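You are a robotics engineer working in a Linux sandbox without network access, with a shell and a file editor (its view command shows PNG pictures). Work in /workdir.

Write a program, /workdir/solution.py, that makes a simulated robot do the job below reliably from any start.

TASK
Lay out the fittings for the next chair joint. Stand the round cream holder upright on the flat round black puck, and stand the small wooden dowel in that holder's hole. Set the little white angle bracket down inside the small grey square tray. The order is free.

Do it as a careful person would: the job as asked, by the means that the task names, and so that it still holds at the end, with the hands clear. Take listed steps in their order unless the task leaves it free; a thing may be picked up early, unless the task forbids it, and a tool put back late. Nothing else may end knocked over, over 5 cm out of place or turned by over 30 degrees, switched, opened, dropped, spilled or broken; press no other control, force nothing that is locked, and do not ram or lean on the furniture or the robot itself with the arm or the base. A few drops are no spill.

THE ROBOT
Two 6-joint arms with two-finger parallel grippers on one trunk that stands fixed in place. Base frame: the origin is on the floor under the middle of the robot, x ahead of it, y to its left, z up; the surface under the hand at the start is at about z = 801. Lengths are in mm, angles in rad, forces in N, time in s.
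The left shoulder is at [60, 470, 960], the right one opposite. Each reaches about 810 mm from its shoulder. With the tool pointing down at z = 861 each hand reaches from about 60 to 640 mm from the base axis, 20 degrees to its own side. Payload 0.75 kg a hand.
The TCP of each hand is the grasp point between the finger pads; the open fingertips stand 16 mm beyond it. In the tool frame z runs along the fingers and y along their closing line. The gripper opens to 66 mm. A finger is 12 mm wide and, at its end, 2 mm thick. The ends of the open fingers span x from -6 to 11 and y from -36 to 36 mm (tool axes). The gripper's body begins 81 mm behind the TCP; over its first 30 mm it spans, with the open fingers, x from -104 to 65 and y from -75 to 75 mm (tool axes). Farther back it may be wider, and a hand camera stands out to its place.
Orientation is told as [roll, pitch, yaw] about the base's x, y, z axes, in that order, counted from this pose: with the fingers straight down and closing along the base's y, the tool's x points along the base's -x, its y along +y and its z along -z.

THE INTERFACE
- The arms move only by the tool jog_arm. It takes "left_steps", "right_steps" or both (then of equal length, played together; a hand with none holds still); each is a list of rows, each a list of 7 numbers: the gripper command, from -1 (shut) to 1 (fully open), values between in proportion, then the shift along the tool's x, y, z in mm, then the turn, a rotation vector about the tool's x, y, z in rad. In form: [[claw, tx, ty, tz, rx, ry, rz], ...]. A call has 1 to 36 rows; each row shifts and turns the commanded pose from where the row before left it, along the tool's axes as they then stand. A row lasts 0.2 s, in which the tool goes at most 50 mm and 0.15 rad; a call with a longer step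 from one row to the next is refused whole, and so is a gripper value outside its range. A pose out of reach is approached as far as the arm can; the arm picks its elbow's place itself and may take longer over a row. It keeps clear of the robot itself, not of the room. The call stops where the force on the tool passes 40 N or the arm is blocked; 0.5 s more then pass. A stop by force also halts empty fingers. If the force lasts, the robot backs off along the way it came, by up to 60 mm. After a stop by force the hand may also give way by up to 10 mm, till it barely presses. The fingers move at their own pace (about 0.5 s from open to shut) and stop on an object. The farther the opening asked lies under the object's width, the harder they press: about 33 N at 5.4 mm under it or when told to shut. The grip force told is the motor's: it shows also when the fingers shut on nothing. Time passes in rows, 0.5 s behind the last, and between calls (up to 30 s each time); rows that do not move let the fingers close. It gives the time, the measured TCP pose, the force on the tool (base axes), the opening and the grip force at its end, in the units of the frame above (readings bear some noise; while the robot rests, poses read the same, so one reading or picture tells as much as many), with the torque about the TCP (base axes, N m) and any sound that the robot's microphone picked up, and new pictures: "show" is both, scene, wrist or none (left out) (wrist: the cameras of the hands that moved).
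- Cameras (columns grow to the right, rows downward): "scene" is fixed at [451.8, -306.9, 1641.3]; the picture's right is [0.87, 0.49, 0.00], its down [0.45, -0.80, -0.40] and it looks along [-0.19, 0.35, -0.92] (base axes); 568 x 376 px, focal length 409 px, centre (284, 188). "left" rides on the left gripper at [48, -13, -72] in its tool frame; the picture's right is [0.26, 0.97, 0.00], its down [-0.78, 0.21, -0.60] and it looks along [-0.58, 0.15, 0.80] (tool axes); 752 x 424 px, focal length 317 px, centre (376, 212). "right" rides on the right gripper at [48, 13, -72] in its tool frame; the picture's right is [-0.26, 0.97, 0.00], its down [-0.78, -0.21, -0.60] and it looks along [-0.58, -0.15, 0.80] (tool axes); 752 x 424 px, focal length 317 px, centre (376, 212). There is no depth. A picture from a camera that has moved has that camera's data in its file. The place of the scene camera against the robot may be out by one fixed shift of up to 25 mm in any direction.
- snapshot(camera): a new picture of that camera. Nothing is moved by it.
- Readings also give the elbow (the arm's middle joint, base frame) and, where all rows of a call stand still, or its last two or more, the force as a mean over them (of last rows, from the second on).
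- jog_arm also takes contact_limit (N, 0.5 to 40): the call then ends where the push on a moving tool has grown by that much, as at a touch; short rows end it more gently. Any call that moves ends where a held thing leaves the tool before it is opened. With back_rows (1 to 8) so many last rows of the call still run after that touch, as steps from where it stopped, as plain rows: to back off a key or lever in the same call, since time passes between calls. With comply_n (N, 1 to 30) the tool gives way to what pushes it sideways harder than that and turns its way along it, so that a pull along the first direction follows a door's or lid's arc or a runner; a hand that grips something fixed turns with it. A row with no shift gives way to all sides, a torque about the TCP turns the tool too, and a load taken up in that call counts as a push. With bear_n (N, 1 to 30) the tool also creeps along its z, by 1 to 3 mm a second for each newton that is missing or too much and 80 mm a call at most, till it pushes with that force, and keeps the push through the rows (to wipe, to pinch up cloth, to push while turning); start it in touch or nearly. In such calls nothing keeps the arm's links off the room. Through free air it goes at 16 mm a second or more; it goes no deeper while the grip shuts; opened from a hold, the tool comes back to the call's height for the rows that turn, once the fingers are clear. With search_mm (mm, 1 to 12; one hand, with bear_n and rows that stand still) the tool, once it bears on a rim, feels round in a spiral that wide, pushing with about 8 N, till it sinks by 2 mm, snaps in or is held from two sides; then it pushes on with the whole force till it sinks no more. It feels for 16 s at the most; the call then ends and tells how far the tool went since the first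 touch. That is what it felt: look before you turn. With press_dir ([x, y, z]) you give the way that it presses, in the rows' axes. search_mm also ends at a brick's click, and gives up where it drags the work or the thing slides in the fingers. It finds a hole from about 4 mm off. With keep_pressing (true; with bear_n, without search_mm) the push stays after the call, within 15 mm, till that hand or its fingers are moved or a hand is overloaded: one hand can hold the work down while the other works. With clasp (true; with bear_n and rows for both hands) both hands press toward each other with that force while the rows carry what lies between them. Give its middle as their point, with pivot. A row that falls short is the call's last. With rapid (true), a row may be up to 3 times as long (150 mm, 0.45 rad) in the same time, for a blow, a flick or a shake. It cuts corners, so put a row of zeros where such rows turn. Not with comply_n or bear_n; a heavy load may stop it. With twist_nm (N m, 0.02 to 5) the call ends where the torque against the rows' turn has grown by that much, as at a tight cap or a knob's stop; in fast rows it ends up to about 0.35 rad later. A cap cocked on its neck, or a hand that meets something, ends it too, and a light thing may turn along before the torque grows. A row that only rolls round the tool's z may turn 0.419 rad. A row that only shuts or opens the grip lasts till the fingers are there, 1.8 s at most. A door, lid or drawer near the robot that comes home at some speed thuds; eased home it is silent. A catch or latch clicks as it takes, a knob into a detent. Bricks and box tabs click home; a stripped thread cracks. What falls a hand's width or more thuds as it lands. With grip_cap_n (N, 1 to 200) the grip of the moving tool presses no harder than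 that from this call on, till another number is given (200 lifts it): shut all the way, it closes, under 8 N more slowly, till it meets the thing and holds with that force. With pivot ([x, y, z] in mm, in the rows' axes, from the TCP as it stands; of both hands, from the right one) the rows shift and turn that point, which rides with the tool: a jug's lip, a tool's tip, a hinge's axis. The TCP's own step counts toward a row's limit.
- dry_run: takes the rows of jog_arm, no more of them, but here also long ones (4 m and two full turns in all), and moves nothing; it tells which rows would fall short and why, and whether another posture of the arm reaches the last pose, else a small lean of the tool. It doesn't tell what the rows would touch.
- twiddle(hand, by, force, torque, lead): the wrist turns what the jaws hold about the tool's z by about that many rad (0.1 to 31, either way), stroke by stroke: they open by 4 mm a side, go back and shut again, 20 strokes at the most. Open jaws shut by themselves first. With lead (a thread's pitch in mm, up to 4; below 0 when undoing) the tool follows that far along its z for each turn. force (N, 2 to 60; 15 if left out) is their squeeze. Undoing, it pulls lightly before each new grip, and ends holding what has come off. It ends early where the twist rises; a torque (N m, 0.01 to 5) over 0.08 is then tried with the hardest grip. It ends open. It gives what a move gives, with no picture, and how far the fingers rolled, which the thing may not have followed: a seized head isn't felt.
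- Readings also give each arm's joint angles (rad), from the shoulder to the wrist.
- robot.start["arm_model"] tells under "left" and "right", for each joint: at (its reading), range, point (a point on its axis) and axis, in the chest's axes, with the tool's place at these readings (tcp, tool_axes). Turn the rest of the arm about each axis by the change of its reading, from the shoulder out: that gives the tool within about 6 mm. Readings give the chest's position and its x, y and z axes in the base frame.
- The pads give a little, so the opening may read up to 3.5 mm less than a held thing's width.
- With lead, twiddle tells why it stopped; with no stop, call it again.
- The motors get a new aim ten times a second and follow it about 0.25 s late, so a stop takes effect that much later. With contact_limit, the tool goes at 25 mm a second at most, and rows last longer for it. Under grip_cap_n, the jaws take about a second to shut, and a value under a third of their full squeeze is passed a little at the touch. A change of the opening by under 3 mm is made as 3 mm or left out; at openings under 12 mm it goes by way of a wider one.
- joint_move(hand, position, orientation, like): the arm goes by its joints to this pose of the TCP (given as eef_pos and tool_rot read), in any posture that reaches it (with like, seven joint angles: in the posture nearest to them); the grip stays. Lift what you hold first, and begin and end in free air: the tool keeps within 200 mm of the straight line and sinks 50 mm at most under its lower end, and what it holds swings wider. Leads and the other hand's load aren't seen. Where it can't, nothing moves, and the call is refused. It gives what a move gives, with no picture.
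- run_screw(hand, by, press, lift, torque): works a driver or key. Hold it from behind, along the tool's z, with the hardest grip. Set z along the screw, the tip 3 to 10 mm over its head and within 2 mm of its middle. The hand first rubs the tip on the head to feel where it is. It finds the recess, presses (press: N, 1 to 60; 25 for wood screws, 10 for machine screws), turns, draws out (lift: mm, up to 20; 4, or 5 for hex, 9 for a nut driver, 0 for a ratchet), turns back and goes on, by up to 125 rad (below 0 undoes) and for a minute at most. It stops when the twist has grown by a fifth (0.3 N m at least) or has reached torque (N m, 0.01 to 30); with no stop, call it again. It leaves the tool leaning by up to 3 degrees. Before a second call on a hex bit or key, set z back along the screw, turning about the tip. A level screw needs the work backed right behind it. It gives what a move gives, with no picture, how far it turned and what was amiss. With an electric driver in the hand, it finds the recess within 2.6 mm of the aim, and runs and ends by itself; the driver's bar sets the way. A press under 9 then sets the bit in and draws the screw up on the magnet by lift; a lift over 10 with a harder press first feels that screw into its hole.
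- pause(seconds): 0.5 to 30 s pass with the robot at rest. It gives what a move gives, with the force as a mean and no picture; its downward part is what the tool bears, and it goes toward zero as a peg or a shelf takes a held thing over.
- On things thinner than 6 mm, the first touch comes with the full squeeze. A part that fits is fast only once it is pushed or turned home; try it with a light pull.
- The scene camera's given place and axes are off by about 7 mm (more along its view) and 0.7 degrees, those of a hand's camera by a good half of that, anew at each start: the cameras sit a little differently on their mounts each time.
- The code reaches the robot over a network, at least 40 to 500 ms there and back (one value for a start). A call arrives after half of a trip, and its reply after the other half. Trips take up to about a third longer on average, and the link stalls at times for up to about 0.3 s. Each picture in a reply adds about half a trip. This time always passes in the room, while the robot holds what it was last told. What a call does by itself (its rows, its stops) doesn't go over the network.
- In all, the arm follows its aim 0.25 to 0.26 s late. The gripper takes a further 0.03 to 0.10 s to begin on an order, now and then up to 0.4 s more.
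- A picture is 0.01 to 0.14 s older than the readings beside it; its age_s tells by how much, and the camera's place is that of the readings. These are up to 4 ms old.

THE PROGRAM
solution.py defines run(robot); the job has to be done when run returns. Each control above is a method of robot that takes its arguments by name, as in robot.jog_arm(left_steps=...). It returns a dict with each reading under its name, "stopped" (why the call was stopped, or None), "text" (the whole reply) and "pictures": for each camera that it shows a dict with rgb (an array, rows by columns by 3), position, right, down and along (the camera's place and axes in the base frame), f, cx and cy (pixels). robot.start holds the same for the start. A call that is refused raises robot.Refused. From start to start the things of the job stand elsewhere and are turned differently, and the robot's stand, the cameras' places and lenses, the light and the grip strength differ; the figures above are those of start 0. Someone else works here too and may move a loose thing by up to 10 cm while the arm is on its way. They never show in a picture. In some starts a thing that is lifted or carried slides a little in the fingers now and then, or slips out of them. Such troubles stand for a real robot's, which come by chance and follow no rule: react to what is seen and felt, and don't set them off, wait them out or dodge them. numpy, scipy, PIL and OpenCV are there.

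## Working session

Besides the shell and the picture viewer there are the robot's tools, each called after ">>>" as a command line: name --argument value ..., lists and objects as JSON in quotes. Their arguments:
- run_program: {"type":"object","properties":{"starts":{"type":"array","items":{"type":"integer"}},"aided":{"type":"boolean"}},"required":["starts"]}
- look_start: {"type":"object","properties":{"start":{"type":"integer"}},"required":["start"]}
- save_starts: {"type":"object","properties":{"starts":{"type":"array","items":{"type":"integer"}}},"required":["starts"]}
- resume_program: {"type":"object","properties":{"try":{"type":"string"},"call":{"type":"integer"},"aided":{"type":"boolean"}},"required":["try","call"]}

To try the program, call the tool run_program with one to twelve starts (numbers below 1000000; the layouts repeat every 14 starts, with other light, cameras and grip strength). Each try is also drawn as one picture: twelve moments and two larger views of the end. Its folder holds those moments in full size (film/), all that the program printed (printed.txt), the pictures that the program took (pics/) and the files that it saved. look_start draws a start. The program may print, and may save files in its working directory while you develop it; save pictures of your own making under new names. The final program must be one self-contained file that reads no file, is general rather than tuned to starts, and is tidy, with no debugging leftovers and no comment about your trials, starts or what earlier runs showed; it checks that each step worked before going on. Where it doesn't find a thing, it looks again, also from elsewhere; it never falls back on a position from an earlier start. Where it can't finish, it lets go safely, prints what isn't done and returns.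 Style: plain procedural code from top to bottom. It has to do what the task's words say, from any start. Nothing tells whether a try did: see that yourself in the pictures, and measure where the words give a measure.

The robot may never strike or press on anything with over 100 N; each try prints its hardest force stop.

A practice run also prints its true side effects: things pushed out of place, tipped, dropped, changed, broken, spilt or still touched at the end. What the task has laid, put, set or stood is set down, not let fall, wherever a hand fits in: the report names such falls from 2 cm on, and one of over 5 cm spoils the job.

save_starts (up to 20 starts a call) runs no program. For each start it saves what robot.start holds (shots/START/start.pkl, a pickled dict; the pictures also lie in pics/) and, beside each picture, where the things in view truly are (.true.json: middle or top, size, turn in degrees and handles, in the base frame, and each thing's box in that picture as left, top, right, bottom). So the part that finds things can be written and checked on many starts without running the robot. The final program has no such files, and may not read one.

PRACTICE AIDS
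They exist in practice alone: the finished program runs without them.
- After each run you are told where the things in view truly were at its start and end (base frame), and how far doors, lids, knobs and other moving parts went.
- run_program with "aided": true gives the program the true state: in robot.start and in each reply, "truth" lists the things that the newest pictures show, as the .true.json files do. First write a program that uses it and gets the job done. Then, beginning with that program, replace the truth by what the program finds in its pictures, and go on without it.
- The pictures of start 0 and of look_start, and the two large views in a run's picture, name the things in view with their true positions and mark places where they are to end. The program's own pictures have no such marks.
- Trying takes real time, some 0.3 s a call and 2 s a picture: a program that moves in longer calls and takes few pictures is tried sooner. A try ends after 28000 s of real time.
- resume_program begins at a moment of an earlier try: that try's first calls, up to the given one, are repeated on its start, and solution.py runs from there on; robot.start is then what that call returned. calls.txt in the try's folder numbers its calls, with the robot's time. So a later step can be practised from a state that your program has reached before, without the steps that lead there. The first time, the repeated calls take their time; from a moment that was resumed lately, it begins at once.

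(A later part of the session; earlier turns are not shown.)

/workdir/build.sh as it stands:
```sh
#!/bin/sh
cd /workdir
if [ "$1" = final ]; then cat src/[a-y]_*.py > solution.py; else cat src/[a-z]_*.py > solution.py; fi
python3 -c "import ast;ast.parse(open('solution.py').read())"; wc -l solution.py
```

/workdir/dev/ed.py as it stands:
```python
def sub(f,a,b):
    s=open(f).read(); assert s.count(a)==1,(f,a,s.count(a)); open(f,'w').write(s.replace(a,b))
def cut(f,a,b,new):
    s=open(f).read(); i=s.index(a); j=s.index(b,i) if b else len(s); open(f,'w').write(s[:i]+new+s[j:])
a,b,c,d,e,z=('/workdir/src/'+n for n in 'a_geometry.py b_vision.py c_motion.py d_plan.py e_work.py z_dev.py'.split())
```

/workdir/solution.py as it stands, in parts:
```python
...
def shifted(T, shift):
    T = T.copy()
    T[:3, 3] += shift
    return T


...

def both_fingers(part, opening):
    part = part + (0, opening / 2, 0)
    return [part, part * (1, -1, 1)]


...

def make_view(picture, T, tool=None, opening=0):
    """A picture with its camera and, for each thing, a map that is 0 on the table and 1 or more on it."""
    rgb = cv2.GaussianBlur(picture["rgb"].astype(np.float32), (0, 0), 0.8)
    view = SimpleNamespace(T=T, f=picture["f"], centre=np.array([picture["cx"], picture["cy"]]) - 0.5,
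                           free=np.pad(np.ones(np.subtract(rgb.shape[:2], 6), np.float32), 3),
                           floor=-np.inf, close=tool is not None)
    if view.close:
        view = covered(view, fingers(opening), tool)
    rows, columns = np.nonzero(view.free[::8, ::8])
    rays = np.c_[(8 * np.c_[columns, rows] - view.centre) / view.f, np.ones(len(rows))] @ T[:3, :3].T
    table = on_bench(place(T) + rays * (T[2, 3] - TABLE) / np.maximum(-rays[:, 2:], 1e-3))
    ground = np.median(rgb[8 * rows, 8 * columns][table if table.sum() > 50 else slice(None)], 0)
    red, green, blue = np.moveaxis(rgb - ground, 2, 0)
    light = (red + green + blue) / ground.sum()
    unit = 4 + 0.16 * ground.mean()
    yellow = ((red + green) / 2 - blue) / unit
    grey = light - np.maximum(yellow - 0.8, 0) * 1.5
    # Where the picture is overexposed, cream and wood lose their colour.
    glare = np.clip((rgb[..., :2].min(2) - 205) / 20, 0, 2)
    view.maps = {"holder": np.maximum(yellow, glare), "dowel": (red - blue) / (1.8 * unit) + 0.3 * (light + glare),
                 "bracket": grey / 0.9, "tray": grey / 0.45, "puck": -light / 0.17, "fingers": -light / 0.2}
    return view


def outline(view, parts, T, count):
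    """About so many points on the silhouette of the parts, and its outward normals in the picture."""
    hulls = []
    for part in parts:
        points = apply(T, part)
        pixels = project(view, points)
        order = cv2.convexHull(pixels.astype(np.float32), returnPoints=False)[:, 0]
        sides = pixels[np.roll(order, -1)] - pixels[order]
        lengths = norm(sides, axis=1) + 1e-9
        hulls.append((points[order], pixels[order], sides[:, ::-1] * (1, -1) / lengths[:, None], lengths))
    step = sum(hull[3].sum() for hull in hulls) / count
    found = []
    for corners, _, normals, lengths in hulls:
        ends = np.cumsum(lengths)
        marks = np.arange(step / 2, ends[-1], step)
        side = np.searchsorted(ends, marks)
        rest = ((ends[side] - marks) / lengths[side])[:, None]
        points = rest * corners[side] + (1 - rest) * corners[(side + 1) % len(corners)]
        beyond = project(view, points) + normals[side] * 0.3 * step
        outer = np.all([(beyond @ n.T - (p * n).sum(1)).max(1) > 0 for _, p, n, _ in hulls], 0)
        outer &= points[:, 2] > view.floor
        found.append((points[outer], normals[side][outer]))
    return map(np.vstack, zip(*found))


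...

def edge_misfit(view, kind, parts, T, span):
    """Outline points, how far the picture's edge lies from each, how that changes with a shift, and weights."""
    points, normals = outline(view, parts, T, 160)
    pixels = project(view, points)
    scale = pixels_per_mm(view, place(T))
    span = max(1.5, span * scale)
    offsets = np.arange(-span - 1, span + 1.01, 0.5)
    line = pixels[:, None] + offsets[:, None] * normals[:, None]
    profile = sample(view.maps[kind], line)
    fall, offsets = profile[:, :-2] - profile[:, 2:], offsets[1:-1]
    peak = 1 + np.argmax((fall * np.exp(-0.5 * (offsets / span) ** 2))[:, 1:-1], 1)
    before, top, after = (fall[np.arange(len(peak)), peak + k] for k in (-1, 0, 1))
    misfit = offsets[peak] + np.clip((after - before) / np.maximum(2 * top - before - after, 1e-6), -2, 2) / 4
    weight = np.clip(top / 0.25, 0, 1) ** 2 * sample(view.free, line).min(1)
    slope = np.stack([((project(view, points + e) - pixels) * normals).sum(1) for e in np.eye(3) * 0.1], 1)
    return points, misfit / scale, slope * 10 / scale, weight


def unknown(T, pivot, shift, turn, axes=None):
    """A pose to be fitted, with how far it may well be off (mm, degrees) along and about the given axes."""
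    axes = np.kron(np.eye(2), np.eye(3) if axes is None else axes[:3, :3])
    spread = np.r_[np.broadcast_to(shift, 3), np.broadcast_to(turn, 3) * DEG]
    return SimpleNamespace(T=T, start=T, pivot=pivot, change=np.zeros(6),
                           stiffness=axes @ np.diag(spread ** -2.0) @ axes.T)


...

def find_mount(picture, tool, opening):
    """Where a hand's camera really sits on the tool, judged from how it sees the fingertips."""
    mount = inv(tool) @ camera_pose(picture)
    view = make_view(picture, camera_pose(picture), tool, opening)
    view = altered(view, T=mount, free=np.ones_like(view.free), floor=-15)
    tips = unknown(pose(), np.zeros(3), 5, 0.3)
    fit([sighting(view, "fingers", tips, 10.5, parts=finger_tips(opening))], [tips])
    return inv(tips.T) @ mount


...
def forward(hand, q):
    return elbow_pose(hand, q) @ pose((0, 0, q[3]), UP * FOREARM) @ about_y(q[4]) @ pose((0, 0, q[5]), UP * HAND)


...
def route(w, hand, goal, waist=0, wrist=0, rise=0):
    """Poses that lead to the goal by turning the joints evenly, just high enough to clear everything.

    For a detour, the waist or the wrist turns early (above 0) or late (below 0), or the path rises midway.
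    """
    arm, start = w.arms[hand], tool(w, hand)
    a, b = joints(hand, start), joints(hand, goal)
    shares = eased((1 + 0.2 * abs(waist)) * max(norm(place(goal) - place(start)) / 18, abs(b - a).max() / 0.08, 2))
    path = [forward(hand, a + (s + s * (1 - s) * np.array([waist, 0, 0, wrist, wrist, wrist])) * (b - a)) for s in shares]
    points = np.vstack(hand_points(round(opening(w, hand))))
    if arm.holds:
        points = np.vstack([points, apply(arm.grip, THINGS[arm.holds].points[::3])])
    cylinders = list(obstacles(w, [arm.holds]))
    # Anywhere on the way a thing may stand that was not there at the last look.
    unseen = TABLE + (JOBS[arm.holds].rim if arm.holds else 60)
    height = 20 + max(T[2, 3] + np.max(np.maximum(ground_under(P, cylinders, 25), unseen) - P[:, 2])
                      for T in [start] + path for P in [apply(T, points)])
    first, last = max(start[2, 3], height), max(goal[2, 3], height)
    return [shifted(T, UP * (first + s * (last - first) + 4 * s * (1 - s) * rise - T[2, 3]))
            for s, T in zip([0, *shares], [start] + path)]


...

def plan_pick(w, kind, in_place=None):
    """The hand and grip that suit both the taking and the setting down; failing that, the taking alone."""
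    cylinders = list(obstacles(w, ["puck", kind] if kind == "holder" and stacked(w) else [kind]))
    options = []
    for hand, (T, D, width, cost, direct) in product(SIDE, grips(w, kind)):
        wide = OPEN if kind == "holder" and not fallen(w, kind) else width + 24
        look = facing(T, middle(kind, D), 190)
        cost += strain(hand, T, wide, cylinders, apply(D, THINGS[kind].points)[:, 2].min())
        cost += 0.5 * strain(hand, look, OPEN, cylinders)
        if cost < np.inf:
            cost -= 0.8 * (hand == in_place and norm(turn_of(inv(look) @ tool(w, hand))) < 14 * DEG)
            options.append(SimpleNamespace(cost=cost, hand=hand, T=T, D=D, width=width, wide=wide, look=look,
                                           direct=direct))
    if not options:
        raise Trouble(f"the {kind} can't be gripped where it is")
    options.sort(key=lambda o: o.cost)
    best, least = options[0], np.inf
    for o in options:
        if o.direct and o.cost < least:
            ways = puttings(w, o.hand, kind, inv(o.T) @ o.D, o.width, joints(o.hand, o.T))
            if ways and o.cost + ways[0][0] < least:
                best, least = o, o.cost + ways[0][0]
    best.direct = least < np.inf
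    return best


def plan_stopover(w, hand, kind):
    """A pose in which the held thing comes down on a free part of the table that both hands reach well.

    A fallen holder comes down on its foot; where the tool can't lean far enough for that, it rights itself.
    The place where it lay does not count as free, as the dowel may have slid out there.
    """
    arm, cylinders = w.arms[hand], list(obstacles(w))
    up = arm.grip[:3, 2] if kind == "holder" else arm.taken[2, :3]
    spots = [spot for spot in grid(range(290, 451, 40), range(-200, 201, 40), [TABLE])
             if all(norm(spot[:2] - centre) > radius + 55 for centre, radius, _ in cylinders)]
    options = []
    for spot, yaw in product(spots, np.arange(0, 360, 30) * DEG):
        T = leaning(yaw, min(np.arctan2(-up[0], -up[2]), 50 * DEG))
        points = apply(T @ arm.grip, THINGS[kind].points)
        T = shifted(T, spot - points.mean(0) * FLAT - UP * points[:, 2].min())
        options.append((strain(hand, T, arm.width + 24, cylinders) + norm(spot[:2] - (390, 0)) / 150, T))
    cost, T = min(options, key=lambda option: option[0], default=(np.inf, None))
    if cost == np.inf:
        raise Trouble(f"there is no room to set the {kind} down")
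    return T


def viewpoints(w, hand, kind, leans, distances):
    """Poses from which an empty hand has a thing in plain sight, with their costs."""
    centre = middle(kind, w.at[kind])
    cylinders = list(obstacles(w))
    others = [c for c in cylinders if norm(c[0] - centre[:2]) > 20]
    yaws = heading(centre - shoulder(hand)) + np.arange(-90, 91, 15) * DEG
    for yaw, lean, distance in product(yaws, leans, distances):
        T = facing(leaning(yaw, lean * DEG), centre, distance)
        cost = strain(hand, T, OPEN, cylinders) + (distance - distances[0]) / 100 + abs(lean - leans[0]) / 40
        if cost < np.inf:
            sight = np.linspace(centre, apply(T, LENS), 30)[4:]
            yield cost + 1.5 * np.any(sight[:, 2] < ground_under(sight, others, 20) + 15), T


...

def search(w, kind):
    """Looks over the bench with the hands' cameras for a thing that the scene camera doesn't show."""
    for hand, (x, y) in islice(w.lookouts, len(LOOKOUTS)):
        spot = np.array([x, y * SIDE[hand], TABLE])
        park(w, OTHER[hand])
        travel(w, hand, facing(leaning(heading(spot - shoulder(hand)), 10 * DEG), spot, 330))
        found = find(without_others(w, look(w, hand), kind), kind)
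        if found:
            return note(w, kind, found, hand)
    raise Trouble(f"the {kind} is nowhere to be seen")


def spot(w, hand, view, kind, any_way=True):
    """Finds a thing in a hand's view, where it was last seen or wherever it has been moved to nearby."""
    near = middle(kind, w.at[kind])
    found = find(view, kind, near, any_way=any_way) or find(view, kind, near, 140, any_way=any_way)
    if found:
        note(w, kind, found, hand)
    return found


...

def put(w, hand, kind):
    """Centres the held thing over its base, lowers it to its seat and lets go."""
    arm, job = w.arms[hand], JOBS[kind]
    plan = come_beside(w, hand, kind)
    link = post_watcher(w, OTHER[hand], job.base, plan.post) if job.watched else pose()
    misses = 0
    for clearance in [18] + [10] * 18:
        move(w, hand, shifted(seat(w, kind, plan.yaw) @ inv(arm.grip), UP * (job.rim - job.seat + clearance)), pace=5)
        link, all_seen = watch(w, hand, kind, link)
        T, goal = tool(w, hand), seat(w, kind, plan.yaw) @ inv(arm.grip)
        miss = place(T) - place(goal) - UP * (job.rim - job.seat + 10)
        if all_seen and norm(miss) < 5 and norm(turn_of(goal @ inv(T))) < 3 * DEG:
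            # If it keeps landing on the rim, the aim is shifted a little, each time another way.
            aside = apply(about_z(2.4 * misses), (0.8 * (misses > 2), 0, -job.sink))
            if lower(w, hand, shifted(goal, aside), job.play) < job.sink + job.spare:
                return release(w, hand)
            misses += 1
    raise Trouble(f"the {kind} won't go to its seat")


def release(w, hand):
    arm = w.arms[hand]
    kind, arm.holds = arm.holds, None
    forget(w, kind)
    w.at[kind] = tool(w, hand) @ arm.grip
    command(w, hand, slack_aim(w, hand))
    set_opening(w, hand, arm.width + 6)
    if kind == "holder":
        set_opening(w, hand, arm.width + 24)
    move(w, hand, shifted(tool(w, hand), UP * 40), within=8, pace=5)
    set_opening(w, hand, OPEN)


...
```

```bash
cd /workdir/dev && python3 - <<'E'
from ed import *
import re
def within(f,start,end,pairs):
    s=open(f).read(); i=s.index(start); j=s.index(end,i+1) if end else len(s); p=s[i:j]
    for x,y in pairs: p,n=re.subn(x,y,p); assert n,(start,x)
    open(f,'w').write(s[:i]+p+s[j:])
within(a,'def both_fingers(',None,[(r'\bopening\b','width')])
within(b,'def make_view(','def outline(',[(r'\bopening\b','width'),(r'\btool\b','tool_pose')])
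within(b,'def find_mount(',None,[(r'\bopening\b','width'),(r'(?<!the )\btool\b','tool_pose')])
within(b,'def edge_misfit(','def unknown(',[(r'\bline\b','probes')])
within(d,'def plan_pick(','def plan_stopover(',[(r'look=look','look=L'),(r'\blook = ','L = '),(r'hand, look,','hand, L,'),(r'inv\(look\)','inv(L)')])
within(d,'def plan_stopover(','def viewpoints(',[(r'\bspots\b','sites'),(r'\bspot\b','site')])
within(e,'def search(','def spot(',[(r'\bspot\b','site')])
within(e,'def put(','def release(',[(r'aside = apply','nudge = apply'),(r'shifted\(goal, aside\)','shifted(goal, nudge)')])
sub(c,'''    path = [forward(hand, a + (s + s * (1 - s) * np.array([waist, 0, 0, wrist, wrist, wrist])) * (b - a)) for s in shares]
''','''    early = np.array([waist, 0, 0, wrist, wrist, wrist])
    path = [forward(hand, a + (s + s * (1 - s) * early) * (b - a)) for s in shares]
''')
sub(d,'''            options.append(SimpleNamespace(cost=cost, hand=hand, T=T, D=D, width=width, wide=wide, look=L,
                                           direct=direct))
''','''            options.append(SimpleNamespace(cost=cost, hand=hand, T=T, D=D, look=L,
                                           width=width, wide=wide, direct=direct))
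''')
E
cd ..; ./build.sh final; awk 'length>120{print FILENAME":"FNR": "length}' solution.py; diff <(cat keep/src_v1/[a-e]*.py) solution.py
```

```text
1260 solution.py
8c8
< from itertools import product
---
> from itertools import cycle, islice, product
101,103c101,110
< def thing(parts, rests, period=0.0, rough=0.2, sure=0.8, tilt=3.5):
<     """A thing's convex parts, the ways it can lie on the table, the turn after which it looks the same (0 if round),
<     how far its real outline may stray, the score from which it counts as seen, and how far a fit may tilt it."""
---
> def thing(parts, turns, period=0.0, rough=0.2, sure=0.8, tilt=3.5, doubt=0.03):
>     """A thing made of convex parts.
> 
>     turns: the ways it can lie on the table, the usual one first, as rotation vectors in degrees
>     period: the turn after which it looks the same in the usual way (0 if it is round)
>     rough: how far its real outline may stray
>     sure: the score from which it counts as seen
>     tilt: how far a fit may tilt it
>     doubt: by how much an unusual way has to score higher
>     """
105,106c112,117
<     return SimpleNamespace(parts=parts, points=points, rests=rests, period=period, rough=rough, sure=sure,
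<                            tilt=tilt, middle=(points.min(0) + points.max(0)) / 2)
---
>     centre = (points.min(0) + points.max(0)) / 2
>     rests = [pose(np.multiply(turn, DEG)) for turn in turns]
>     rests = [shifted(R, UP * (points[:, 2].min() - apply(R, points)[:, 2].min()) - apply(R, centre) * FLAT)
>              for R in rests]
>     return SimpleNamespace(parts=parts, points=points, middle=centre, rests=rests, period=period * DEG,
>                            rough=rough, sure=sure, tilt=tilt, doubt=doubt)
109a121
>     # The holder stands, leans on the puck's edge, lies on its flange, or lies on flange and neck.
111,113c123,125
<                      lathe((12.6, 13), (12.6, 33.7), (11.3, 35))], [pose()], sure=0.6),
<     "dowel": thing([lathe((3.2, 0), (4, 1), (4, 39), (3.2, 40))],
<                    [pose((0, 90 * DEG, 0), (-20, 0, 4))], 180 * DEG),
---
>                      lathe((12.6, 13), (12.6, 33.7), (11.3, 35))],
>                     [(0, 0, 0), (0, 30, 0), (0, 90, 0), (0, 111, 0)], sure=0.6, doubt=0.05),
>     "dowel": thing([lathe((3.2, 0), (4, 1), (4, 39), (3.2, 40))], [(0, 90, 0)], 180),
116c128,129
<                   [pose()], 180 * DEG, rough=0.4, sure=0.7, tilt=0.6),
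---
>                   [(0, 0, 0)], 180, rough=0.4, sure=0.7, tilt=0.6),
>     # The bracket stands on one leg, lies on the edges of both, or lies like a tent.
118,120c131,132
<                      [pose(), pose((90 * DEG, 0, 0), (0, 11, 10)),
<                       pose((0, 135 * DEG, 0), (0, 0, 17.7)) @ pose(shift=(11, 0, 0))], 360 * DEG),
<     "puck": thing([lathe((24, 0), (24, 14), sides=8)], [pose()], 45 * DEG, rough=0.4, sure=0.7),
---
>                      [(0, 0, 0), (90, 0, 0), (0, 135, 0)], 360),
>     "puck": thing([lathe((24, 0), (24, 14), sides=8)], [(0, 0, 0)], 45, rough=0.4, sure=0.7),
136a149,150
> # The places (ahead, and to its own side) that each hand looks at in turn when a thing is missing.
> LOOKOUTS = list(product(SIDE, ((520, 30), (330, 60), (330, 280), (520, 260))))
143,144c157,158
< def both_fingers(part, opening):
<     part = part + (0, opening / 2, 0)
---
> def both_fingers(part, width):
>     part = part + (0, width / 2, 0)
148c162
< def finger_tips(opening):
---
> def finger_tips(width):
150c164
<     return both_fingers(np.vstack([tip, root]), opening)
---
>     return both_fingers(np.vstack([tip, root]), width)
153c167
< def fingers(opening):
---
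> def fingers(width):
156c170
<     return finger_tips(opening) + both_fingers(knuckle, opening)
---
>     return finger_tips(width) + both_fingers(knuckle, width)
160c174
< def hand_points(opening):
---
> def hand_points(width):
167c181
<     return np.vstack(both_fingers(wedge, opening)), np.vstack([body, camera, wrist])
---
>     return np.vstack(both_fingers(wedge, width)), np.vstack([body, camera, wrist])
212c226
< def make_view(picture, T, tool=None, opening=0):
---
> def make_view(picture, T, tool_pose=None, width=0):
217c231
<                            floor=-np.inf, close=tool is not None)
---
>                            floor=-np.inf, close=tool_pose is not None)
219c233
<         view = covered(view, fingers(opening), tool)
---
>         view = covered(view, fingers(width), tool_pose)
294,295c308,309
<     line = pixels[:, None] + offsets[:, None] * normals[:, None]
<     profile = sample(view.maps[kind], line)
---
>     probes = pixels[:, None] + offsets[:, None] * normals[:, None]
>     profile = sample(view.maps[kind], probes)
300c314
<     weight = np.clip(top / 0.25, 0, 1) ** 2 * sample(view.free, line).min(1)
---
>     weight = np.clip(top / 0.25, 0, 1) ** 2 * sample(view.free, probes).min(1)
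367,368c381,382
< def candidates(view, kind, spots):
<     """Scores the thing in every way that it can lie, at those spots where the picture has its colour."""
---
> def candidates(view, kind, way, spots):
>     """Scores the thing, lying in this way and turned every way, at the spots where the picture has its colour."""
372c386
<     spots = spots[sample(colour, project(view, spots + apply(item.rests[0], item.parts[0].mean(0)))) > 0.7]
---
>     spots = spots[sample(colour, project(view, spots + apply(item.rests[way], item.parts[0].mean(0)))) > 0.7]
375c389
<     for cell, (way, rest) in product(range(len(cells)), enumerate(item.rests)):
---
>     for cell in range(len(cells)):
378,379c392,393
<         for yaw in np.arange(0, max(item.period - 0.01, 0.01), 15 * DEG):
<             T = shifted(about_z(yaw) @ rest, near.mean(0))
---
>         for yaw in np.arange(0, max((2 * np.pi if way else item.period) - 0.01, 0.01), 15 * DEG):
>             T = shifted(about_z(yaw) @ item.rests[way], near.mean(0))
381c395
<             found.append((score - 0.03 * bool(way), shifted(T, shift), way))
---
>             found.append((score, shifted(T, shift)))
385c399
<     return sorted(found, key=lambda entry: -entry[0])
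---
>     return [T for score, T in sorted(found, key=lambda entry: -entry[0]) if score > 0.4]
388c402
< def find(view, kind, near=None, reach=50, allowance=0.0):
---
> def find(view, kind, near=None, reach=50, allowance=0.0, any_way=True):
390c404,406
<     low, high = BENCH + [[-30], [30]] if near is None else (near[:2] - reach, near[:2] + reach)
---
>     item = THINGS[kind]
>     # Over the bench's near edge a hand's camera sees marks on the floor that look like things.
>     low, high = BENCH + [[15 if view.close else -30], [30]] if near is None else (near[:2] - reach, near[:2] + reach)
393,395c409,411
<     best, least = None, THINGS[kind].sure - allowance
<     for score, T, way in candidates(view, kind, spots)[:10]:
<         if score > 0.4:
---
>     best, least = None, item.sure - allowance
>     for way in range(len(item.rests) if any_way else 1):
>         for T in candidates(view, kind, way, spots)[:5 if way else 10]:
397c413
<             found.way, found.score = way, found.score - 0.03 * bool(way) - 0.2 * norm(found.tilt)
---
>             found.way, found.score = way, found.score - item.doubt * bool(way) - 0.2 * norm(found.tilt)
403c419
< def find_mount(picture, tool, opening):
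---
> def find_mount(picture, tool_pose, width):
405,406c421,422
<     mount = inv(tool) @ camera_pose(picture)
<     view = make_view(picture, camera_pose(picture), tool, opening)
---
>     mount = inv(tool_pose) @ camera_pose(picture)
>     view = make_view(picture, camera_pose(picture), tool_pose, width)
409c425
<     fit([sighting(view, "fingers", tips, 10.5, parts=finger_tips(opening))], [tips])
---
>     fit([sighting(view, "fingers", tips, 10.5, parts=finger_tips(width))], [tips])
612c628,629
<     path = [forward(hand, a + (s + s * (1 - s) * np.array([waist, 0, 0, wrist, wrist, wrist])) * (b - a)) for s in shares]
---
>     early = np.array([waist, 0, 0, wrist, wrist, wrist])
>     path = [forward(hand, a + (s + s * (1 - s) * early) * (b - a)) for s in shares]
691c708
<     if gap < 2 or abs(points[:, 1]).max() > BENCH[1, 1]:
---
>     if gap < 2 or tips[:, 2].min() < floor - 3 or abs(points[:, 1]).max() > BENCH[1, 1]:
697,700d713
< def yaws_around(hand, point, step):
<     return heading(point - shoulder(hand)) + np.arange(-90, 91, step) * DEG
< 
< 
707,708c720,730
< def grips(w, hand, kind):
<     """Ways to take a thing: the tool's pose, the thing's pose to go with it, its width there and a cost."""
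---
> def fallen(w, kind):
>     return kind == "holder" and w.way[kind] > 0
> 
> 
> def stacked(w):
>     return "puck" in w.at and norm((place(w.at["puck"]) - place(w.at["holder"]))[:2]) < 35
> 
> 
> def grips(w, kind):
>     """Ways to take a thing: the tool's pose, the thing's pose to go with it, its width there, a cost,
>     and whether it may go straight to its seat in that grip."""
710c732
<     foot = apply(T, THINGS[kind].points)[:, 2].min()
---
>     heights = apply(T, THINGS[kind].points)[:, 2]
714c736,740
<             yield gripping(apply(D, (0, 0, 31.5)), heading(D[:, 2]), lean, foot), D, 8, abs(lean + 30) / 30
---
>             G = gripping(apply(D, (0, 0, 31.5)), heading(D[:, 2]), lean, heights.min())
>             yield G, D, 8, abs(lean + 30) / 30, True
>         # By its middle or end to end, to lay it somewhere better.
>         for (turn, width), lean in product(((0, 8), (90, 40), (180, 8), (270, 40)), (0, 15, 30, 40)):
>             yield gripping(middle(kind, T), heading(T[:, 2]) + turn * DEG, lean, heights.min()), T, width, 1, False
716,718c742,746
<         # By the neck, leaning as much as the reach to the puck needs.
<         for yaw, lean in product(yaws_around(hand, place(T), 15), range(15, 61, 5)):
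<             yield gripping(place(T), yaw, lean, foot + 17.5), T, 25, abs(lean - 30) / 60
---
>         # By the neck, leaning as much as the reach needs, with the fingers about level.
>         upright = not fallen(w, kind)
>         for yaw, lean in product(np.arange(0, 360, 15) * DEG, range(15, 61 if upright else 86, 5)):
>             G = T @ gripping(np.zeros(3), yaw, lean, 18.5 if upright else 20)
>             yield G, T, 25, abs(lean - 30) / 60 + 2 * abs(G[2, 1]), upright
723,725c751,752
<             yaw = heading(T[:, across]) + flip * 90 * DEG
<             tips = apply(T, THINGS[kind].points)[:, 2].max() - 10
<             yield gripping(apply(T, point), yaw, lean, tips), T, width, abs(lean - 10) / 60
---
>             G = gripping(apply(T, point), heading(T[:, across]) + flip * 90 * DEG, lean, heights.max() - 10)
>             yield G, T, width, abs(lean - 10) / 60, True
772c799
<     """The hand and grip that suit both the taking and the setting down."""
---
>     """The hand and grip that suit both the taking and the setting down; failing that, the taking alone."""
775,787c802,816
<     for hand in SIDE:
<         for T, D, width, cost in grips(w, hand, kind):
<             wide = OPEN if kind == "holder" else width + 24
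<             cost += strain(hand, T, wide, cylinders, apply(D, THINGS[kind].points)[:, 2].min())
<             if cost < np.inf:
<                 look = facing(T, middle(kind, D), 190)
<                 cost += 0.5 * strain(hand, look, OPEN, cylinders)
<                 if hand == in_place and norm(turn_of(inv(look) @ tool(w, hand))) < 14 * DEG:
<                     cost -= 0.8
<                 options.append(SimpleNamespace(cost=cost, hand=hand, T=T, D=D, width=width, wide=wide, look=look))
<     best, least = None, np.inf
<     for o in sorted(options, key=lambda o: o.cost):
<         if o.cost < least:
---
>     for hand, (T, D, width, cost, direct) in product(SIDE, grips(w, kind)):
>         wide = OPEN if kind == "holder" and not fallen(w, kind) else width + 24
>         L = facing(T, middle(kind, D), 190)
>         cost += strain(hand, T, wide, cylinders, apply(D, THINGS[kind].points)[:, 2].min())
>         cost += 0.5 * strain(hand, L, OPEN, cylinders)
>         if cost < np.inf:
>             cost -= 0.8 * (hand == in_place and norm(turn_of(inv(L) @ tool(w, hand))) < 14 * DEG)
>             options.append(SimpleNamespace(cost=cost, hand=hand, T=T, D=D, look=L,
>                                            width=width, wide=wide, direct=direct))
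>     if not options:
>         raise Trouble(f"the {kind} can't be gripped where it is")
>     options.sort(key=lambda o: o.cost)
>     best, least = options[0], np.inf
>     for o in options:
>         if o.direct and o.cost < least:
791,792c820
<     if best is None:
<         raise Trouble(f"no grip brings the {kind} to the {JOBS[kind].base}")
---
>     best.direct = least < np.inf
796,797c824,843
< def stacked(w):
<     return "puck" in w.at and norm((place(w.at["puck"]) - place(w.at["holder"]))[:2]) < 35
---
> def plan_stopover(w, hand, kind):
>     """A pose in which the held thing comes down on a free part of the table that both hands reach well.
> 
>     A fallen holder comes down on its foot; where the tool can't lean far enough for that, it rights itself.
>     The place where it lay does not count as free, as the dowel may have slid out there.
>     """
>     arm, cylinders = w.arms[hand], list(obstacles(w))
>     up = arm.grip[:3, 2] if kind == "holder" else arm.taken[2, :3]
>     sites = [site for site in grid(range(290, 451, 40), range(-200, 201, 40), [TABLE])
>              if all(norm(site[:2] - centre) > radius + 55 for centre, radius, _ in cylinders)]
>     options = []
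>     for site, yaw in product(sites, np.arange(0, 360, 30) * DEG):
>         T = leaning(yaw, min(np.arctan2(-up[0], -up[2]), 50 * DEG))
>         points = apply(T @ arm.grip, THINGS[kind].points)
>         T = shifted(T, site - points.mean(0) * FLAT - UP * points[:, 2].min())
>         options.append((strain(hand, T, arm.width + 24, cylinders) + norm(site[:2] - (390, 0)) / 150, T))
>     cost, T = min(options, key=lambda option: option[0], default=(np.inf, None))
>     if cost == np.inf:
>         raise Trouble(f"there is no room to set the {kind} down")
>     return T
805c851,852
<     for yaw, lean, distance in product(yaws_around(hand, centre, 15), leans, distances):
---
>     yaws = heading(centre - shoulder(hand)) + np.arange(-90, 91, 15) * DEG
>     for yaw, lean, distance in product(yaws, leans, distances):
898,899c945,946
<     """The view without the larger things of which a part could be taken for this one."""
<     for other in {"dowel": ["holder"], "bracket": ["holder", "tray"]}.get(kind, []):
---
>     """The view without the things that could be taken for this one, or hide a part of it."""
>     for other in {"dowel": ["holder"], "bracket": ["holder", "tray"], "puck": ["holder"]}.get(kind, []):
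908,909c955,956
<     for hand, (x, y) in product(SIDE, ((330, 60), (520, 30), (520, 260), (330, 280))):
<         spot = np.array([x, y * SIDE[hand], TABLE])
---
>     for hand, (x, y) in islice(w.lookouts, len(LOOKOUTS)):
>         site = np.array([x, y * SIDE[hand], TABLE])
911c958
<         travel(w, hand, facing(leaning(heading(spot - shoulder(hand)), 10 * DEG), spot, 330))
---
>         travel(w, hand, facing(leaning(heading(site - shoulder(hand)), 10 * DEG), site, 330))
918c965
< def spot(w, hand, view, kind):
---
> def spot(w, hand, view, kind, any_way=True):
921c968
<     found = find(view, kind, near) or find(view, kind, near, 140)
---
>     found = find(view, kind, near, any_way=any_way) or find(view, kind, near, 140, any_way=any_way)
942c989
<         found = spot(w, hand, view, kind)
---
>         found = spot(w, hand, without_others(w, view, kind), kind)
988,989c1035,1037
<     done = {"dowel": dowel_in_holder(w, view), "holder": holder_on_puck(w, view)}
<     if done["dowel"]:
---
>     stands = not fallen(w, "holder")
>     done = {"dowel": stands and dowel_in_holder(w, view), "holder": stands and holder_on_puck(w, view)}
>     if done["dowel"] or not stands:
1022c1070
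<     """Takes a thing, correcting by the hand's camera on the way in. Gives the hand that holds it."""
---
>     """Takes a thing, correcting by the hand's camera on the way in. Gives the plan that it followed."""
1044c1092
<     return hand
---
>     return plan
1092c1140
<         if spot(w, hand, covered(view, THINGS[kind].parts, held.T), base):
---
>         if spot(w, hand, covered(view, THINGS[kind].parts, held.T), base, any_way=False):
1096c1144
<             found = find(look(w, "scene"), base, expected, 140)
---
>             found = find(look(w, "scene"), base, expected, 140, any_way=False)
1109c1157
<         found = find(view, base, expected)
---
>         found = find(view, base, expected, any_way=False)
1133,1134c1181,1182
<             aside = apply(about_z(2.4 * misses), (0.8 * (misses > 2), 0, -job.sink))
<             if lower(w, hand, shifted(goal, aside), job.play) < job.sink + job.spare:
---
>             nudge = apply(about_z(2.4 * misses), (0.8 * (misses > 2), 0, -job.sink))
>             if lower(w, hand, shifted(goal, nudge), job.play) < job.sink + job.spare:
1152a1201,1208
> def set_down(w, hand, T):
>     """Sets the held thing on the table, where the tool has about this pose."""
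>     park(w, OTHER[hand])
>     travel(w, hand, shifted(T, UP * 25))
>     lower(w, hand, shifted(T, UP * -20))
>     release(w, hand)
> 
> 
1157,1160c1213
<             park(w, OTHER[hand])
<             travel(w, hand, shifted(arm.taken, UP * 20))
<             lower(w, hand, shifted(arm.taken, UP * -6))
<             release(w, hand)
---
>             set_down(w, hand, arm.taken)
1168c1221,1223
< def do_job(w, kind):
---
> def do_one(w, undone):
>     """Does one job. The dowel waits for a fallen holder to be stood up, and a job that keeps failing for the others."""
>     kind = min(undone, key=lambda kind: (kind == "dowel" and fallen(w, "holder"), w.tries[kind] // 3))
1174c1229,1233
<     put(w, pick(w, kind), kind)
---
>     plan = pick(w, kind)
>     if plan.direct:
>         put(w, plan.hand, kind)
>     else:
>         set_down(w, plan.hand, plan_stopover(w, plan.hand, kind))
1180c1239
<                         scene_shift=np.zeros(3), tries=dict.fromkeys(JOBS, 0))
---
>                         scene_shift=np.zeros(3), tries=dict.fromkeys(JOBS, 0), lookouts=cycle(LOOKOUTS))
1192,1193c1251
<             # A job that keeps failing waits for the others, which may clear its way.
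<             do_job(w, min(undone, key=lambda kind: w.tries[kind] // 3))
---
>             do_one(w, undone)
```

```bash
cd /workdir; cp solution.py keep/v2.py; rm -rf keep/src_v2; cp -r src keep/src_v2
```

```text
(no output)
```

>>> run_program --starts '[112,113,114,115,116,117,118,119,120,121,122,123]'

```text
start 112: the program ran to its end; ended at 508 s after 259 calls; force stops 0; side effects: none; picture: runs/033_start112/film.png
truly, at the start (base frame, mm): dowel holder 1 middle [322.0, 64.0, 819.0], turned -50.0 degrees; locating puck middle [520.0, -93.0, 808.0], turned -9.0 degrees; wooden dowel middle [380.0, 150.0, 805.0], turned -90.0 degrees; hole of dowel holder 1 top [322.0, 64.0, 815.0], turned -50.0 degrees; seat bracket middle [362.0, -256.0, 812.0], turned -108.0 degrees; bracket nest top [441.0, -238.0, 806.0], turned -15.0 degrees; bracket tray middle [441.0, -238.0, 809.0], turned -15.0 degrees
truly, at the end (base frame, mm): dowel holder 1 middle [521.0, -94.0, 833.0], turned -57.0 degrees; locating puck middle [520.0, -93.0, 808.0], turned -9.0 degrees; hole of dowel holder 1 top [521.0, -94.0, 829.0], turned -57.0 degrees; seat bracket middle [441.0, -240.0, 817.0], turned -105.0 degrees; bracket nest top [441.0, -238.0, 806.0], turned -15.0 degrees
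Starting afresh: the bracket has moved.

start 113: the program ran to its end; ended at 449 s after 248 calls; force stops 0; side effects: none; picture: runs/033_start113/film.png
truly, at the start (base frame, mm): dowel holder 1 middle [400.0, 77.0, 819.0], turned -159.0 degrees; locating puck middle [584.0, 7.0, 808.0], turned 131.0 degrees; wooden dowel middle [380.0, 150.0, 805.0], turned -90.0 degrees; hole of dowel holder 1 top [400.0, 77.0, 815.0], turned -159.0 degrees; seat bracket middle [235.0, -171.0, 812.0], turned -83.0 degrees; bracket nest top [396.0, -74.0, 806.0], turned 20.0 degrees; bracket tray middle [396.0, -74.0, 809.0], turned 20.0 degrees; long spacer block middle [520.0, -536.0, 825.0], turned -90.0 degrees; taped riser block middle [552.0, 562.0, 881.0], turned -90.0 degrees
truly, at the end (base frame, mm): dowel holder 1 middle [587.0, 6.0, 833.0], turned 156.0 degrees; locating puck middle [584.0, 6.0, 808.0], turned 131.0 degrees; wooden dowel middle [587.0, 6.0, 849.0], turned 16.0 degrees; hole of dowel holder 1 top [587.0, 6.0, 829.0], turned 156.0 degrees; seat bracket middle [397.0, -76.0, 817.0], turned -70.0 degrees; bracket nest top [396.0, -74.0, 806.0], turned 21.0 degrees; bracket tray middle [396.0, -74.0, 809.0], turned 21.0 degrees

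start 114: the program ran to its end; ended at 427 s after 227 calls; force stops 0; side effects: none; picture: runs/033_start114/film.png
truly, at the start (base frame, mm): dowel holder 1 middle [399.0, -82.0, 819.0], turned 19.0 degrees; locating puck middle [528.0, -36.0, 808.0], turned -91.0 degrees; wooden dowel middle [430.0, 100.0, 805.0], turned -90.0 degrees; hole of dowel holder 1 top [399.0, -82.0, 815.0], turned 19.0 degrees; seat bracket middle [381.0, -310.0, 812.0], turned -87.0 degrees; bracket nest top [481.0, -134.0, 806.0], turned -115.0 degrees; bracket tray middle [481.0, -134.0, 809.0], turned -115.0 degrees; long spacer block middle [570.0, -586.0, 825.0], turned -90.0 degrees
truly, at the end (base frame, mm): dowel holder 1 middle [529.0, -36.0, 833.0], turned 60.0 degrees; locating puck middle [528.0, -36.0, 808.0], turned -91.0 degrees; wooden dowel middle [529.0, -35.0, 849.0], turned 85.0 degrees; hole of dowel holder 1 top [529.0, -36.0, 829.0], turned 60.0 degrees; seat bracket middle [483.0, -133.0, 817.0], turned -24.0 degrees; bracket nest top [481.0, -134.0, 806.0], turned -115.0 degrees

start 115: the program ran to its end; ended at 520 s after 269 calls; force stops 0; side effects: none; picture: runs/033_start115/film.png
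truly, at the start (base frame, mm): dowel holder 1 middle [309.0, 88.0, 819.0], turned 79.0 degrees; locating puck middle [623.0, -37.0, 808.0], turned -105.0 degrees; wooden dowel middle [380.0, 150.0, 805.0], turned -90.0 degrees; hole of dowel holder 1 top [309.0, 88.0, 815.0], turned 79.0 degrees; seat bracket middle [224.0, -194.0, 812.0], turned -95.0 degrees; bracket nest top [407.0, -49.0, 806.0], turned -68.0 degrees; bracket tray middle [407.0, -49.0, 809.0], turned -68.0 degrees; taped riser block middle [552.0, 562.0, 881.0], turned -90.0 degrees
truly, at the end (base frame, mm): dowel holder 1 middle [624.0, -36.0, 833.0], turned 8.0 degrees; locating puck middle [624.0, -37.0, 808.0], turned -105.0 degrees; wooden dowel middle [625.0, -35.0, 849.0], turned 152.0 degrees; hole of dowel holder 1 top [624.0, -36.0, 829.0], turned 8.0 degrees; seat bracket middle [408.0, -47.0, 817.0], turned -67.0 degrees; bracket nest top [407.0, -47.0, 806.0], turned -68.0 degrees
Starting afresh: the holder is not in the fingers.

start 116: the program ran to its end; ended at 469 s after 252 calls; force stops 0; side effects: none; picture: runs/033_start116/film.png
truly, at the start (base frame, mm): dowel holder 1 middle [390.0, 73.0, 819.0], turned 82.0 degrees; locating puck middle [586.0, 1.0, 808.0], turned -32.0 degrees; wooden dowel middle [430.0, 150.0, 805.0], turned -90.0 degrees; hole of dowel holder 1 top [390.0, 73.0, 815.0], turned 82.0 degrees; seat bracket middle [504.0, -198.0, 812.0], turned -146.0 degrees; bracket nest top [439.0, -18.0, 806.0], turned -62.0 degrees; bracket tray middle [439.0, -18.0, 809.0], turned -62.0 degrees
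truly, at the end (base frame, mm): dowel holder 1 middle [586.0, 1.0, 833.0], turned 28.0 degrees; locating puck middle [586.0, 1.0, 808.0], turned -32.0 degrees; wooden dowel middle [587.0, 1.0, 849.0], turned 12.0 degrees; hole of dowel holder 1 top [586.0, 1.0, 829.0], turned 28.0 degrees; seat bracket middle [441.0, -19.0, 817.0], turned -61.0 degrees; bracket nest top [439.0, -18.0, 806.0], turned -62.0 degrees

start 117: the program ran to its end; ended at 538 s after 274 calls; force stops 0; side effects: none; picture: runs/033_start117/film.png
truly, at the start (base frame, mm): dowel holder 1 middle [364.0, 55.0, 819.0], turned 27.0 degrees; locating puck middle [613.0, 81.0, 808.0], turned -166.0 degrees; wooden dowel middle [380.0, 150.0, 805.0], turned -90.0 degrees; hole of dowel holder 1 top [364.0, 55.0, 815.0], turned 27.0 degrees; seat bracket middle [339.0, -168.0, 812.0], turned -24.0 degrees; bracket nest top [400.0, -55.0, 806.0], turned -23.0 degrees; bracket tray middle [400.0, -55.0, 809.0], turned -23.0 degrees
truly, at the end (base frame, mm): dowel holder 1 middle [615.0, 81.0, 833.0], turned 13.0 degrees; locating puck middle [613.0, 81.0, 808.0], turned -166.0 degrees; wooden dowel middle [615.0, 81.0, 849.0], turned 61.0 degrees; hole of dowel holder 1 top [615.0, 81.0, 829.0], turned 13.0 degrees; seat bracket middle [402.0, -54.0, 817.0], turned -22.0 degrees; bracket nest top [400.0, -55.0, 806.0], turned -22.0 degrees
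Starting afresh: the bracket has moved.

start 118: the program ran to its end; ended at 542 s after 293 calls; force stops 0; side effects: none; picture: runs/033_start118/film.png
truly, at the start (base frame, mm): dowel holder 1 middle [415.0, -61.0, 819.0], turned 33.0 degrees; locating puck middle [514.0, -29.0, 808.0], turned 18.0 degrees; wooden dowel middle [380.0, 150.0, 805.0], turned -90.0 degrees; hole of dowel holder 1 top [415.0, -61.0, 815.0], turned 33.0 degrees; seat bracket middle [340.0, -90.0, 812.0], turned -76.0 degrees; bracket nest top [444.0, -199.0, 806.0], turned 156.0 degrees; bracket tray middle [444.0, -199.0, 809.0], turned 156.0 degrees
truly, at the end (base frame, mm): dowel holder 1 middle [516.0, -28.0, 833.0], turned 40.0 degrees; locating puck middle [514.0, -28.0, 808.0], turned 18.0 degrees; wooden dowel middle [517.0, -28.0, 849.0], turned -58.0 degrees; hole of dowel holder 1 top [516.0, -28.0, 829.0], turned 40.0 degrees; seat bracket middle [444.0, -201.0, 817.0], turned -114.0 degrees; bracket nest top [444.0, -199.0, 806.0], turned 156.0 degrees
Starting afresh: stopped in row 12 (left hand): the held thing left the tool; the commanded pose is now the measured one.

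start 119: the program ran to its end; ended at 438 s after 246 calls; force stops 0; side effects: none; picture: runs/033_start119/film.png
truly, at the start (base frame, mm): dowel holder 1 middle [445.0, 120.0, 819.0], turned 10.0 degrees; locating puck middle [519.0, 22.0, 808.0], turned 103.0 degrees; wooden dowel middle [380.0, 150.0, 805.0], turned -90.0 degrees; hole of dowel holder 1 top [445.0, 120.0, 815.0], turned 10.0 degrees; seat bracket middle [357.0, -186.0, 812.0], turned -109.0 degrees; bracket nest top [417.0, -141.0, 806.0], turned 126.0 degrees; bracket tray middle [417.0, -141.0, 809.0], turned 126.0 degrees; taped riser block middle [552.0, 562.0, 881.0], turned -90.0 degrees
truly, at the end (base frame, mm): dowel holder 1 middle [519.0, 21.0, 833.0], turned -93.0 degrees; locating puck middle [519.0, 22.0, 808.0], turned 103.0 degrees; wooden dowel middle [519.0, 22.0, 849.0], turned -41.0 degrees; hole of dowel holder 1 top [519.0, 21.0, 829.0], turned -93.0 degrees; seat bracket middle [419.0, -139.0, 817.0], turned -145.0 degrees; bracket nest top [418.0, -140.0, 806.0], turned 126.0 degrees; bracket tray middle [418.0, -140.0, 809.0], turned 126.0 degrees

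start 120: the program ran to its end; ended at 415 s after 225 calls; force stops 0; side effects: none; picture: runs/033_start120/film.png
truly, at the start (base frame, mm): dowel holder 1 middle [421.0, 15.0, 819.0], turned -4.0 degrees; locating puck middle [588.0, -57.0, 808.0], turned 24.0 degrees; wooden dowel middle [380.0, 150.0, 805.0], turned -90.0 degrees; hole of dowel holder 1 top [421.0, 15.0, 815.0], turned -4.0 degrees; seat bracket middle [347.0, -75.0, 812.0], turned -44.0 degrees; bracket nest top [439.0, -231.0, 806.0], turned 140.0 degrees; bracket tray middle [439.0, -231.0, 809.0], turned 140.0 degrees; long spacer block middle [520.0, -536.0, 825.0], turned -90.0 degrees
truly, at the end (base frame, mm): dowel holder 1 middle [590.0, -56.0, 833.0], turned -6.0 degrees; locating puck middle [588.0, -57.0, 808.0], turned 24.0 degrees; wooden dowel middle [589.0, -56.0, 849.0], turned -22.0 degrees; hole of dowel holder 1 top [590.0, -56.0, 829.0], turned -6.0 degrees; seat bracket middle [441.0, -231.0, 817.0], turned -130.0 degrees; bracket nest top [439.0, -231.0, 806.0], turned 141.0 degrees; bracket tray middle [439.0, -231.0, 809.0], turned 141.0 degrees

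start 121: the program ran to its end; ended at 483 s after 251 calls; force stops 0; side effects: none; picture: runs/033_start121/film.png
truly, at the start (base frame, mm): dowel holder 1 middle [354.0, 109.0, 819.0], turned 70.0 degrees; locating puck middle [555.0, 0.0, 808.0], turned 73.0 degrees; wooden dowel middle [430.0, 100.0, 805.0], turned -90.0 degrees; hole of dowel holder 1 top [354.0, 109.0, 815.0], turned 70.0 degrees; seat bracket middle [361.0, -187.0, 812.0], turned -39.0 degrees; bracket nest top [492.0, -124.0, 806.0], turned 94.0 degrees; bracket tray middle [492.0, -124.0, 809.0], turned 94.0 degrees
truly, at the end (base frame, mm): dowel holder 1 middle [555.0, -1.0, 833.0], turned 30.0 degrees; locating puck middle [555.0, 0.0, 808.0], turned 73.0 degrees; wooden dowel middle [556.0, 0.0, 849.0], turned 34.0 degrees; hole of dowel holder 1 top [555.0, -1.0, 829.0], turned 30.0 degrees; seat bracket middle [492.0, -125.0, 817.0], turned -85.0 degrees; bracket nest top [492.0, -124.0, 806.0], turned 94.0 degrees

start 122: the program ran to its end; ended at 441 s after 240 calls; force stops 0; side effects: none; picture: runs/033_start122/film.png
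truly, at the start (base frame, mm): dowel holder 1 middle [301.0, 13.0, 819.0], turned 85.0 degrees; locating puck middle [632.0, 30.0, 808.0], turned -34.0 degrees; wooden dowel middle [380.0, 100.0, 805.0], turned -90.0 degrees; hole of dowel holder 1 top [301.0, 13.0, 815.0], turned 85.0 degrees; seat bracket middle [306.0, -198.0, 812.0], turned 72.0 degrees; bracket nest top [389.0, -259.0, 806.0], turned 84.0 degrees; bracket tray middle [389.0, -259.0, 809.0], turned 84.0 degrees
truly, at the end (base frame, mm): dowel holder 1 middle [631.0, 29.0, 833.0], turned 154.0 degrees; locating puck middle [632.0, 30.0, 808.0], turned -34.0 degrees; wooden dowel middle [631.0, 29.0, 849.0], turned 35.0 degrees; hole of dowel holder 1 top [631.0, 29.0, 829.0], turned 154.0 degrees; seat bracket middle [391.0, -259.0, 817.0], turned 84.0 degrees; bracket nest top [389.0, -259.0, 806.0], turned 84.0 degrees; bracket tray middle [389.0, -259.0, 809.0], turned 84.0 degrees

start 123: the program ran to its end; ended at 474 s after 245 calls; force stops 0; side effects: none; picture: runs/033_start123/film.png
truly, at the start (base frame, mm): dowel holder 1 middle [279.0, 2.0, 819.0], turned 77.0 degrees; locating puck middle [531.0, -70.0, 808.0], turned -124.0 degrees; wooden dowel middle [380.0, 100.0, 805.0], turned -90.0 degrees; hole of dowel holder 1 top [279.0, 2.0, 815.0], turned 77.0 degrees; seat bracket middle [324.0, -216.0, 812.0], turned -2.0 degrees; bracket nest top [414.0, -89.0, 806.0], turned -86.0 degrees; bracket tray middle [414.0, -89.0, 809.0], turned -86.0 degrees
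truly, at the end (base frame, mm): dowel holder 1 middle [531.0, -70.0, 833.0], turned 91.0 degrees; locating puck middle [531.0, -71.0, 808.0], turned -124.0 degrees; wooden dowel middle [530.0, -70.0, 849.0], turned -42.0 degrees; hole of dowel holder 1 top [531.0, -70.0, 829.0], turned 91.0 degrees; seat bracket middle [415.0, -89.0, 817.0], turned 5.0 degrees; bracket nest top [414.0, -89.0, 806.0], turned -86.0 degrees
Starting afresh: the bracket can't be gripped where it is.
```

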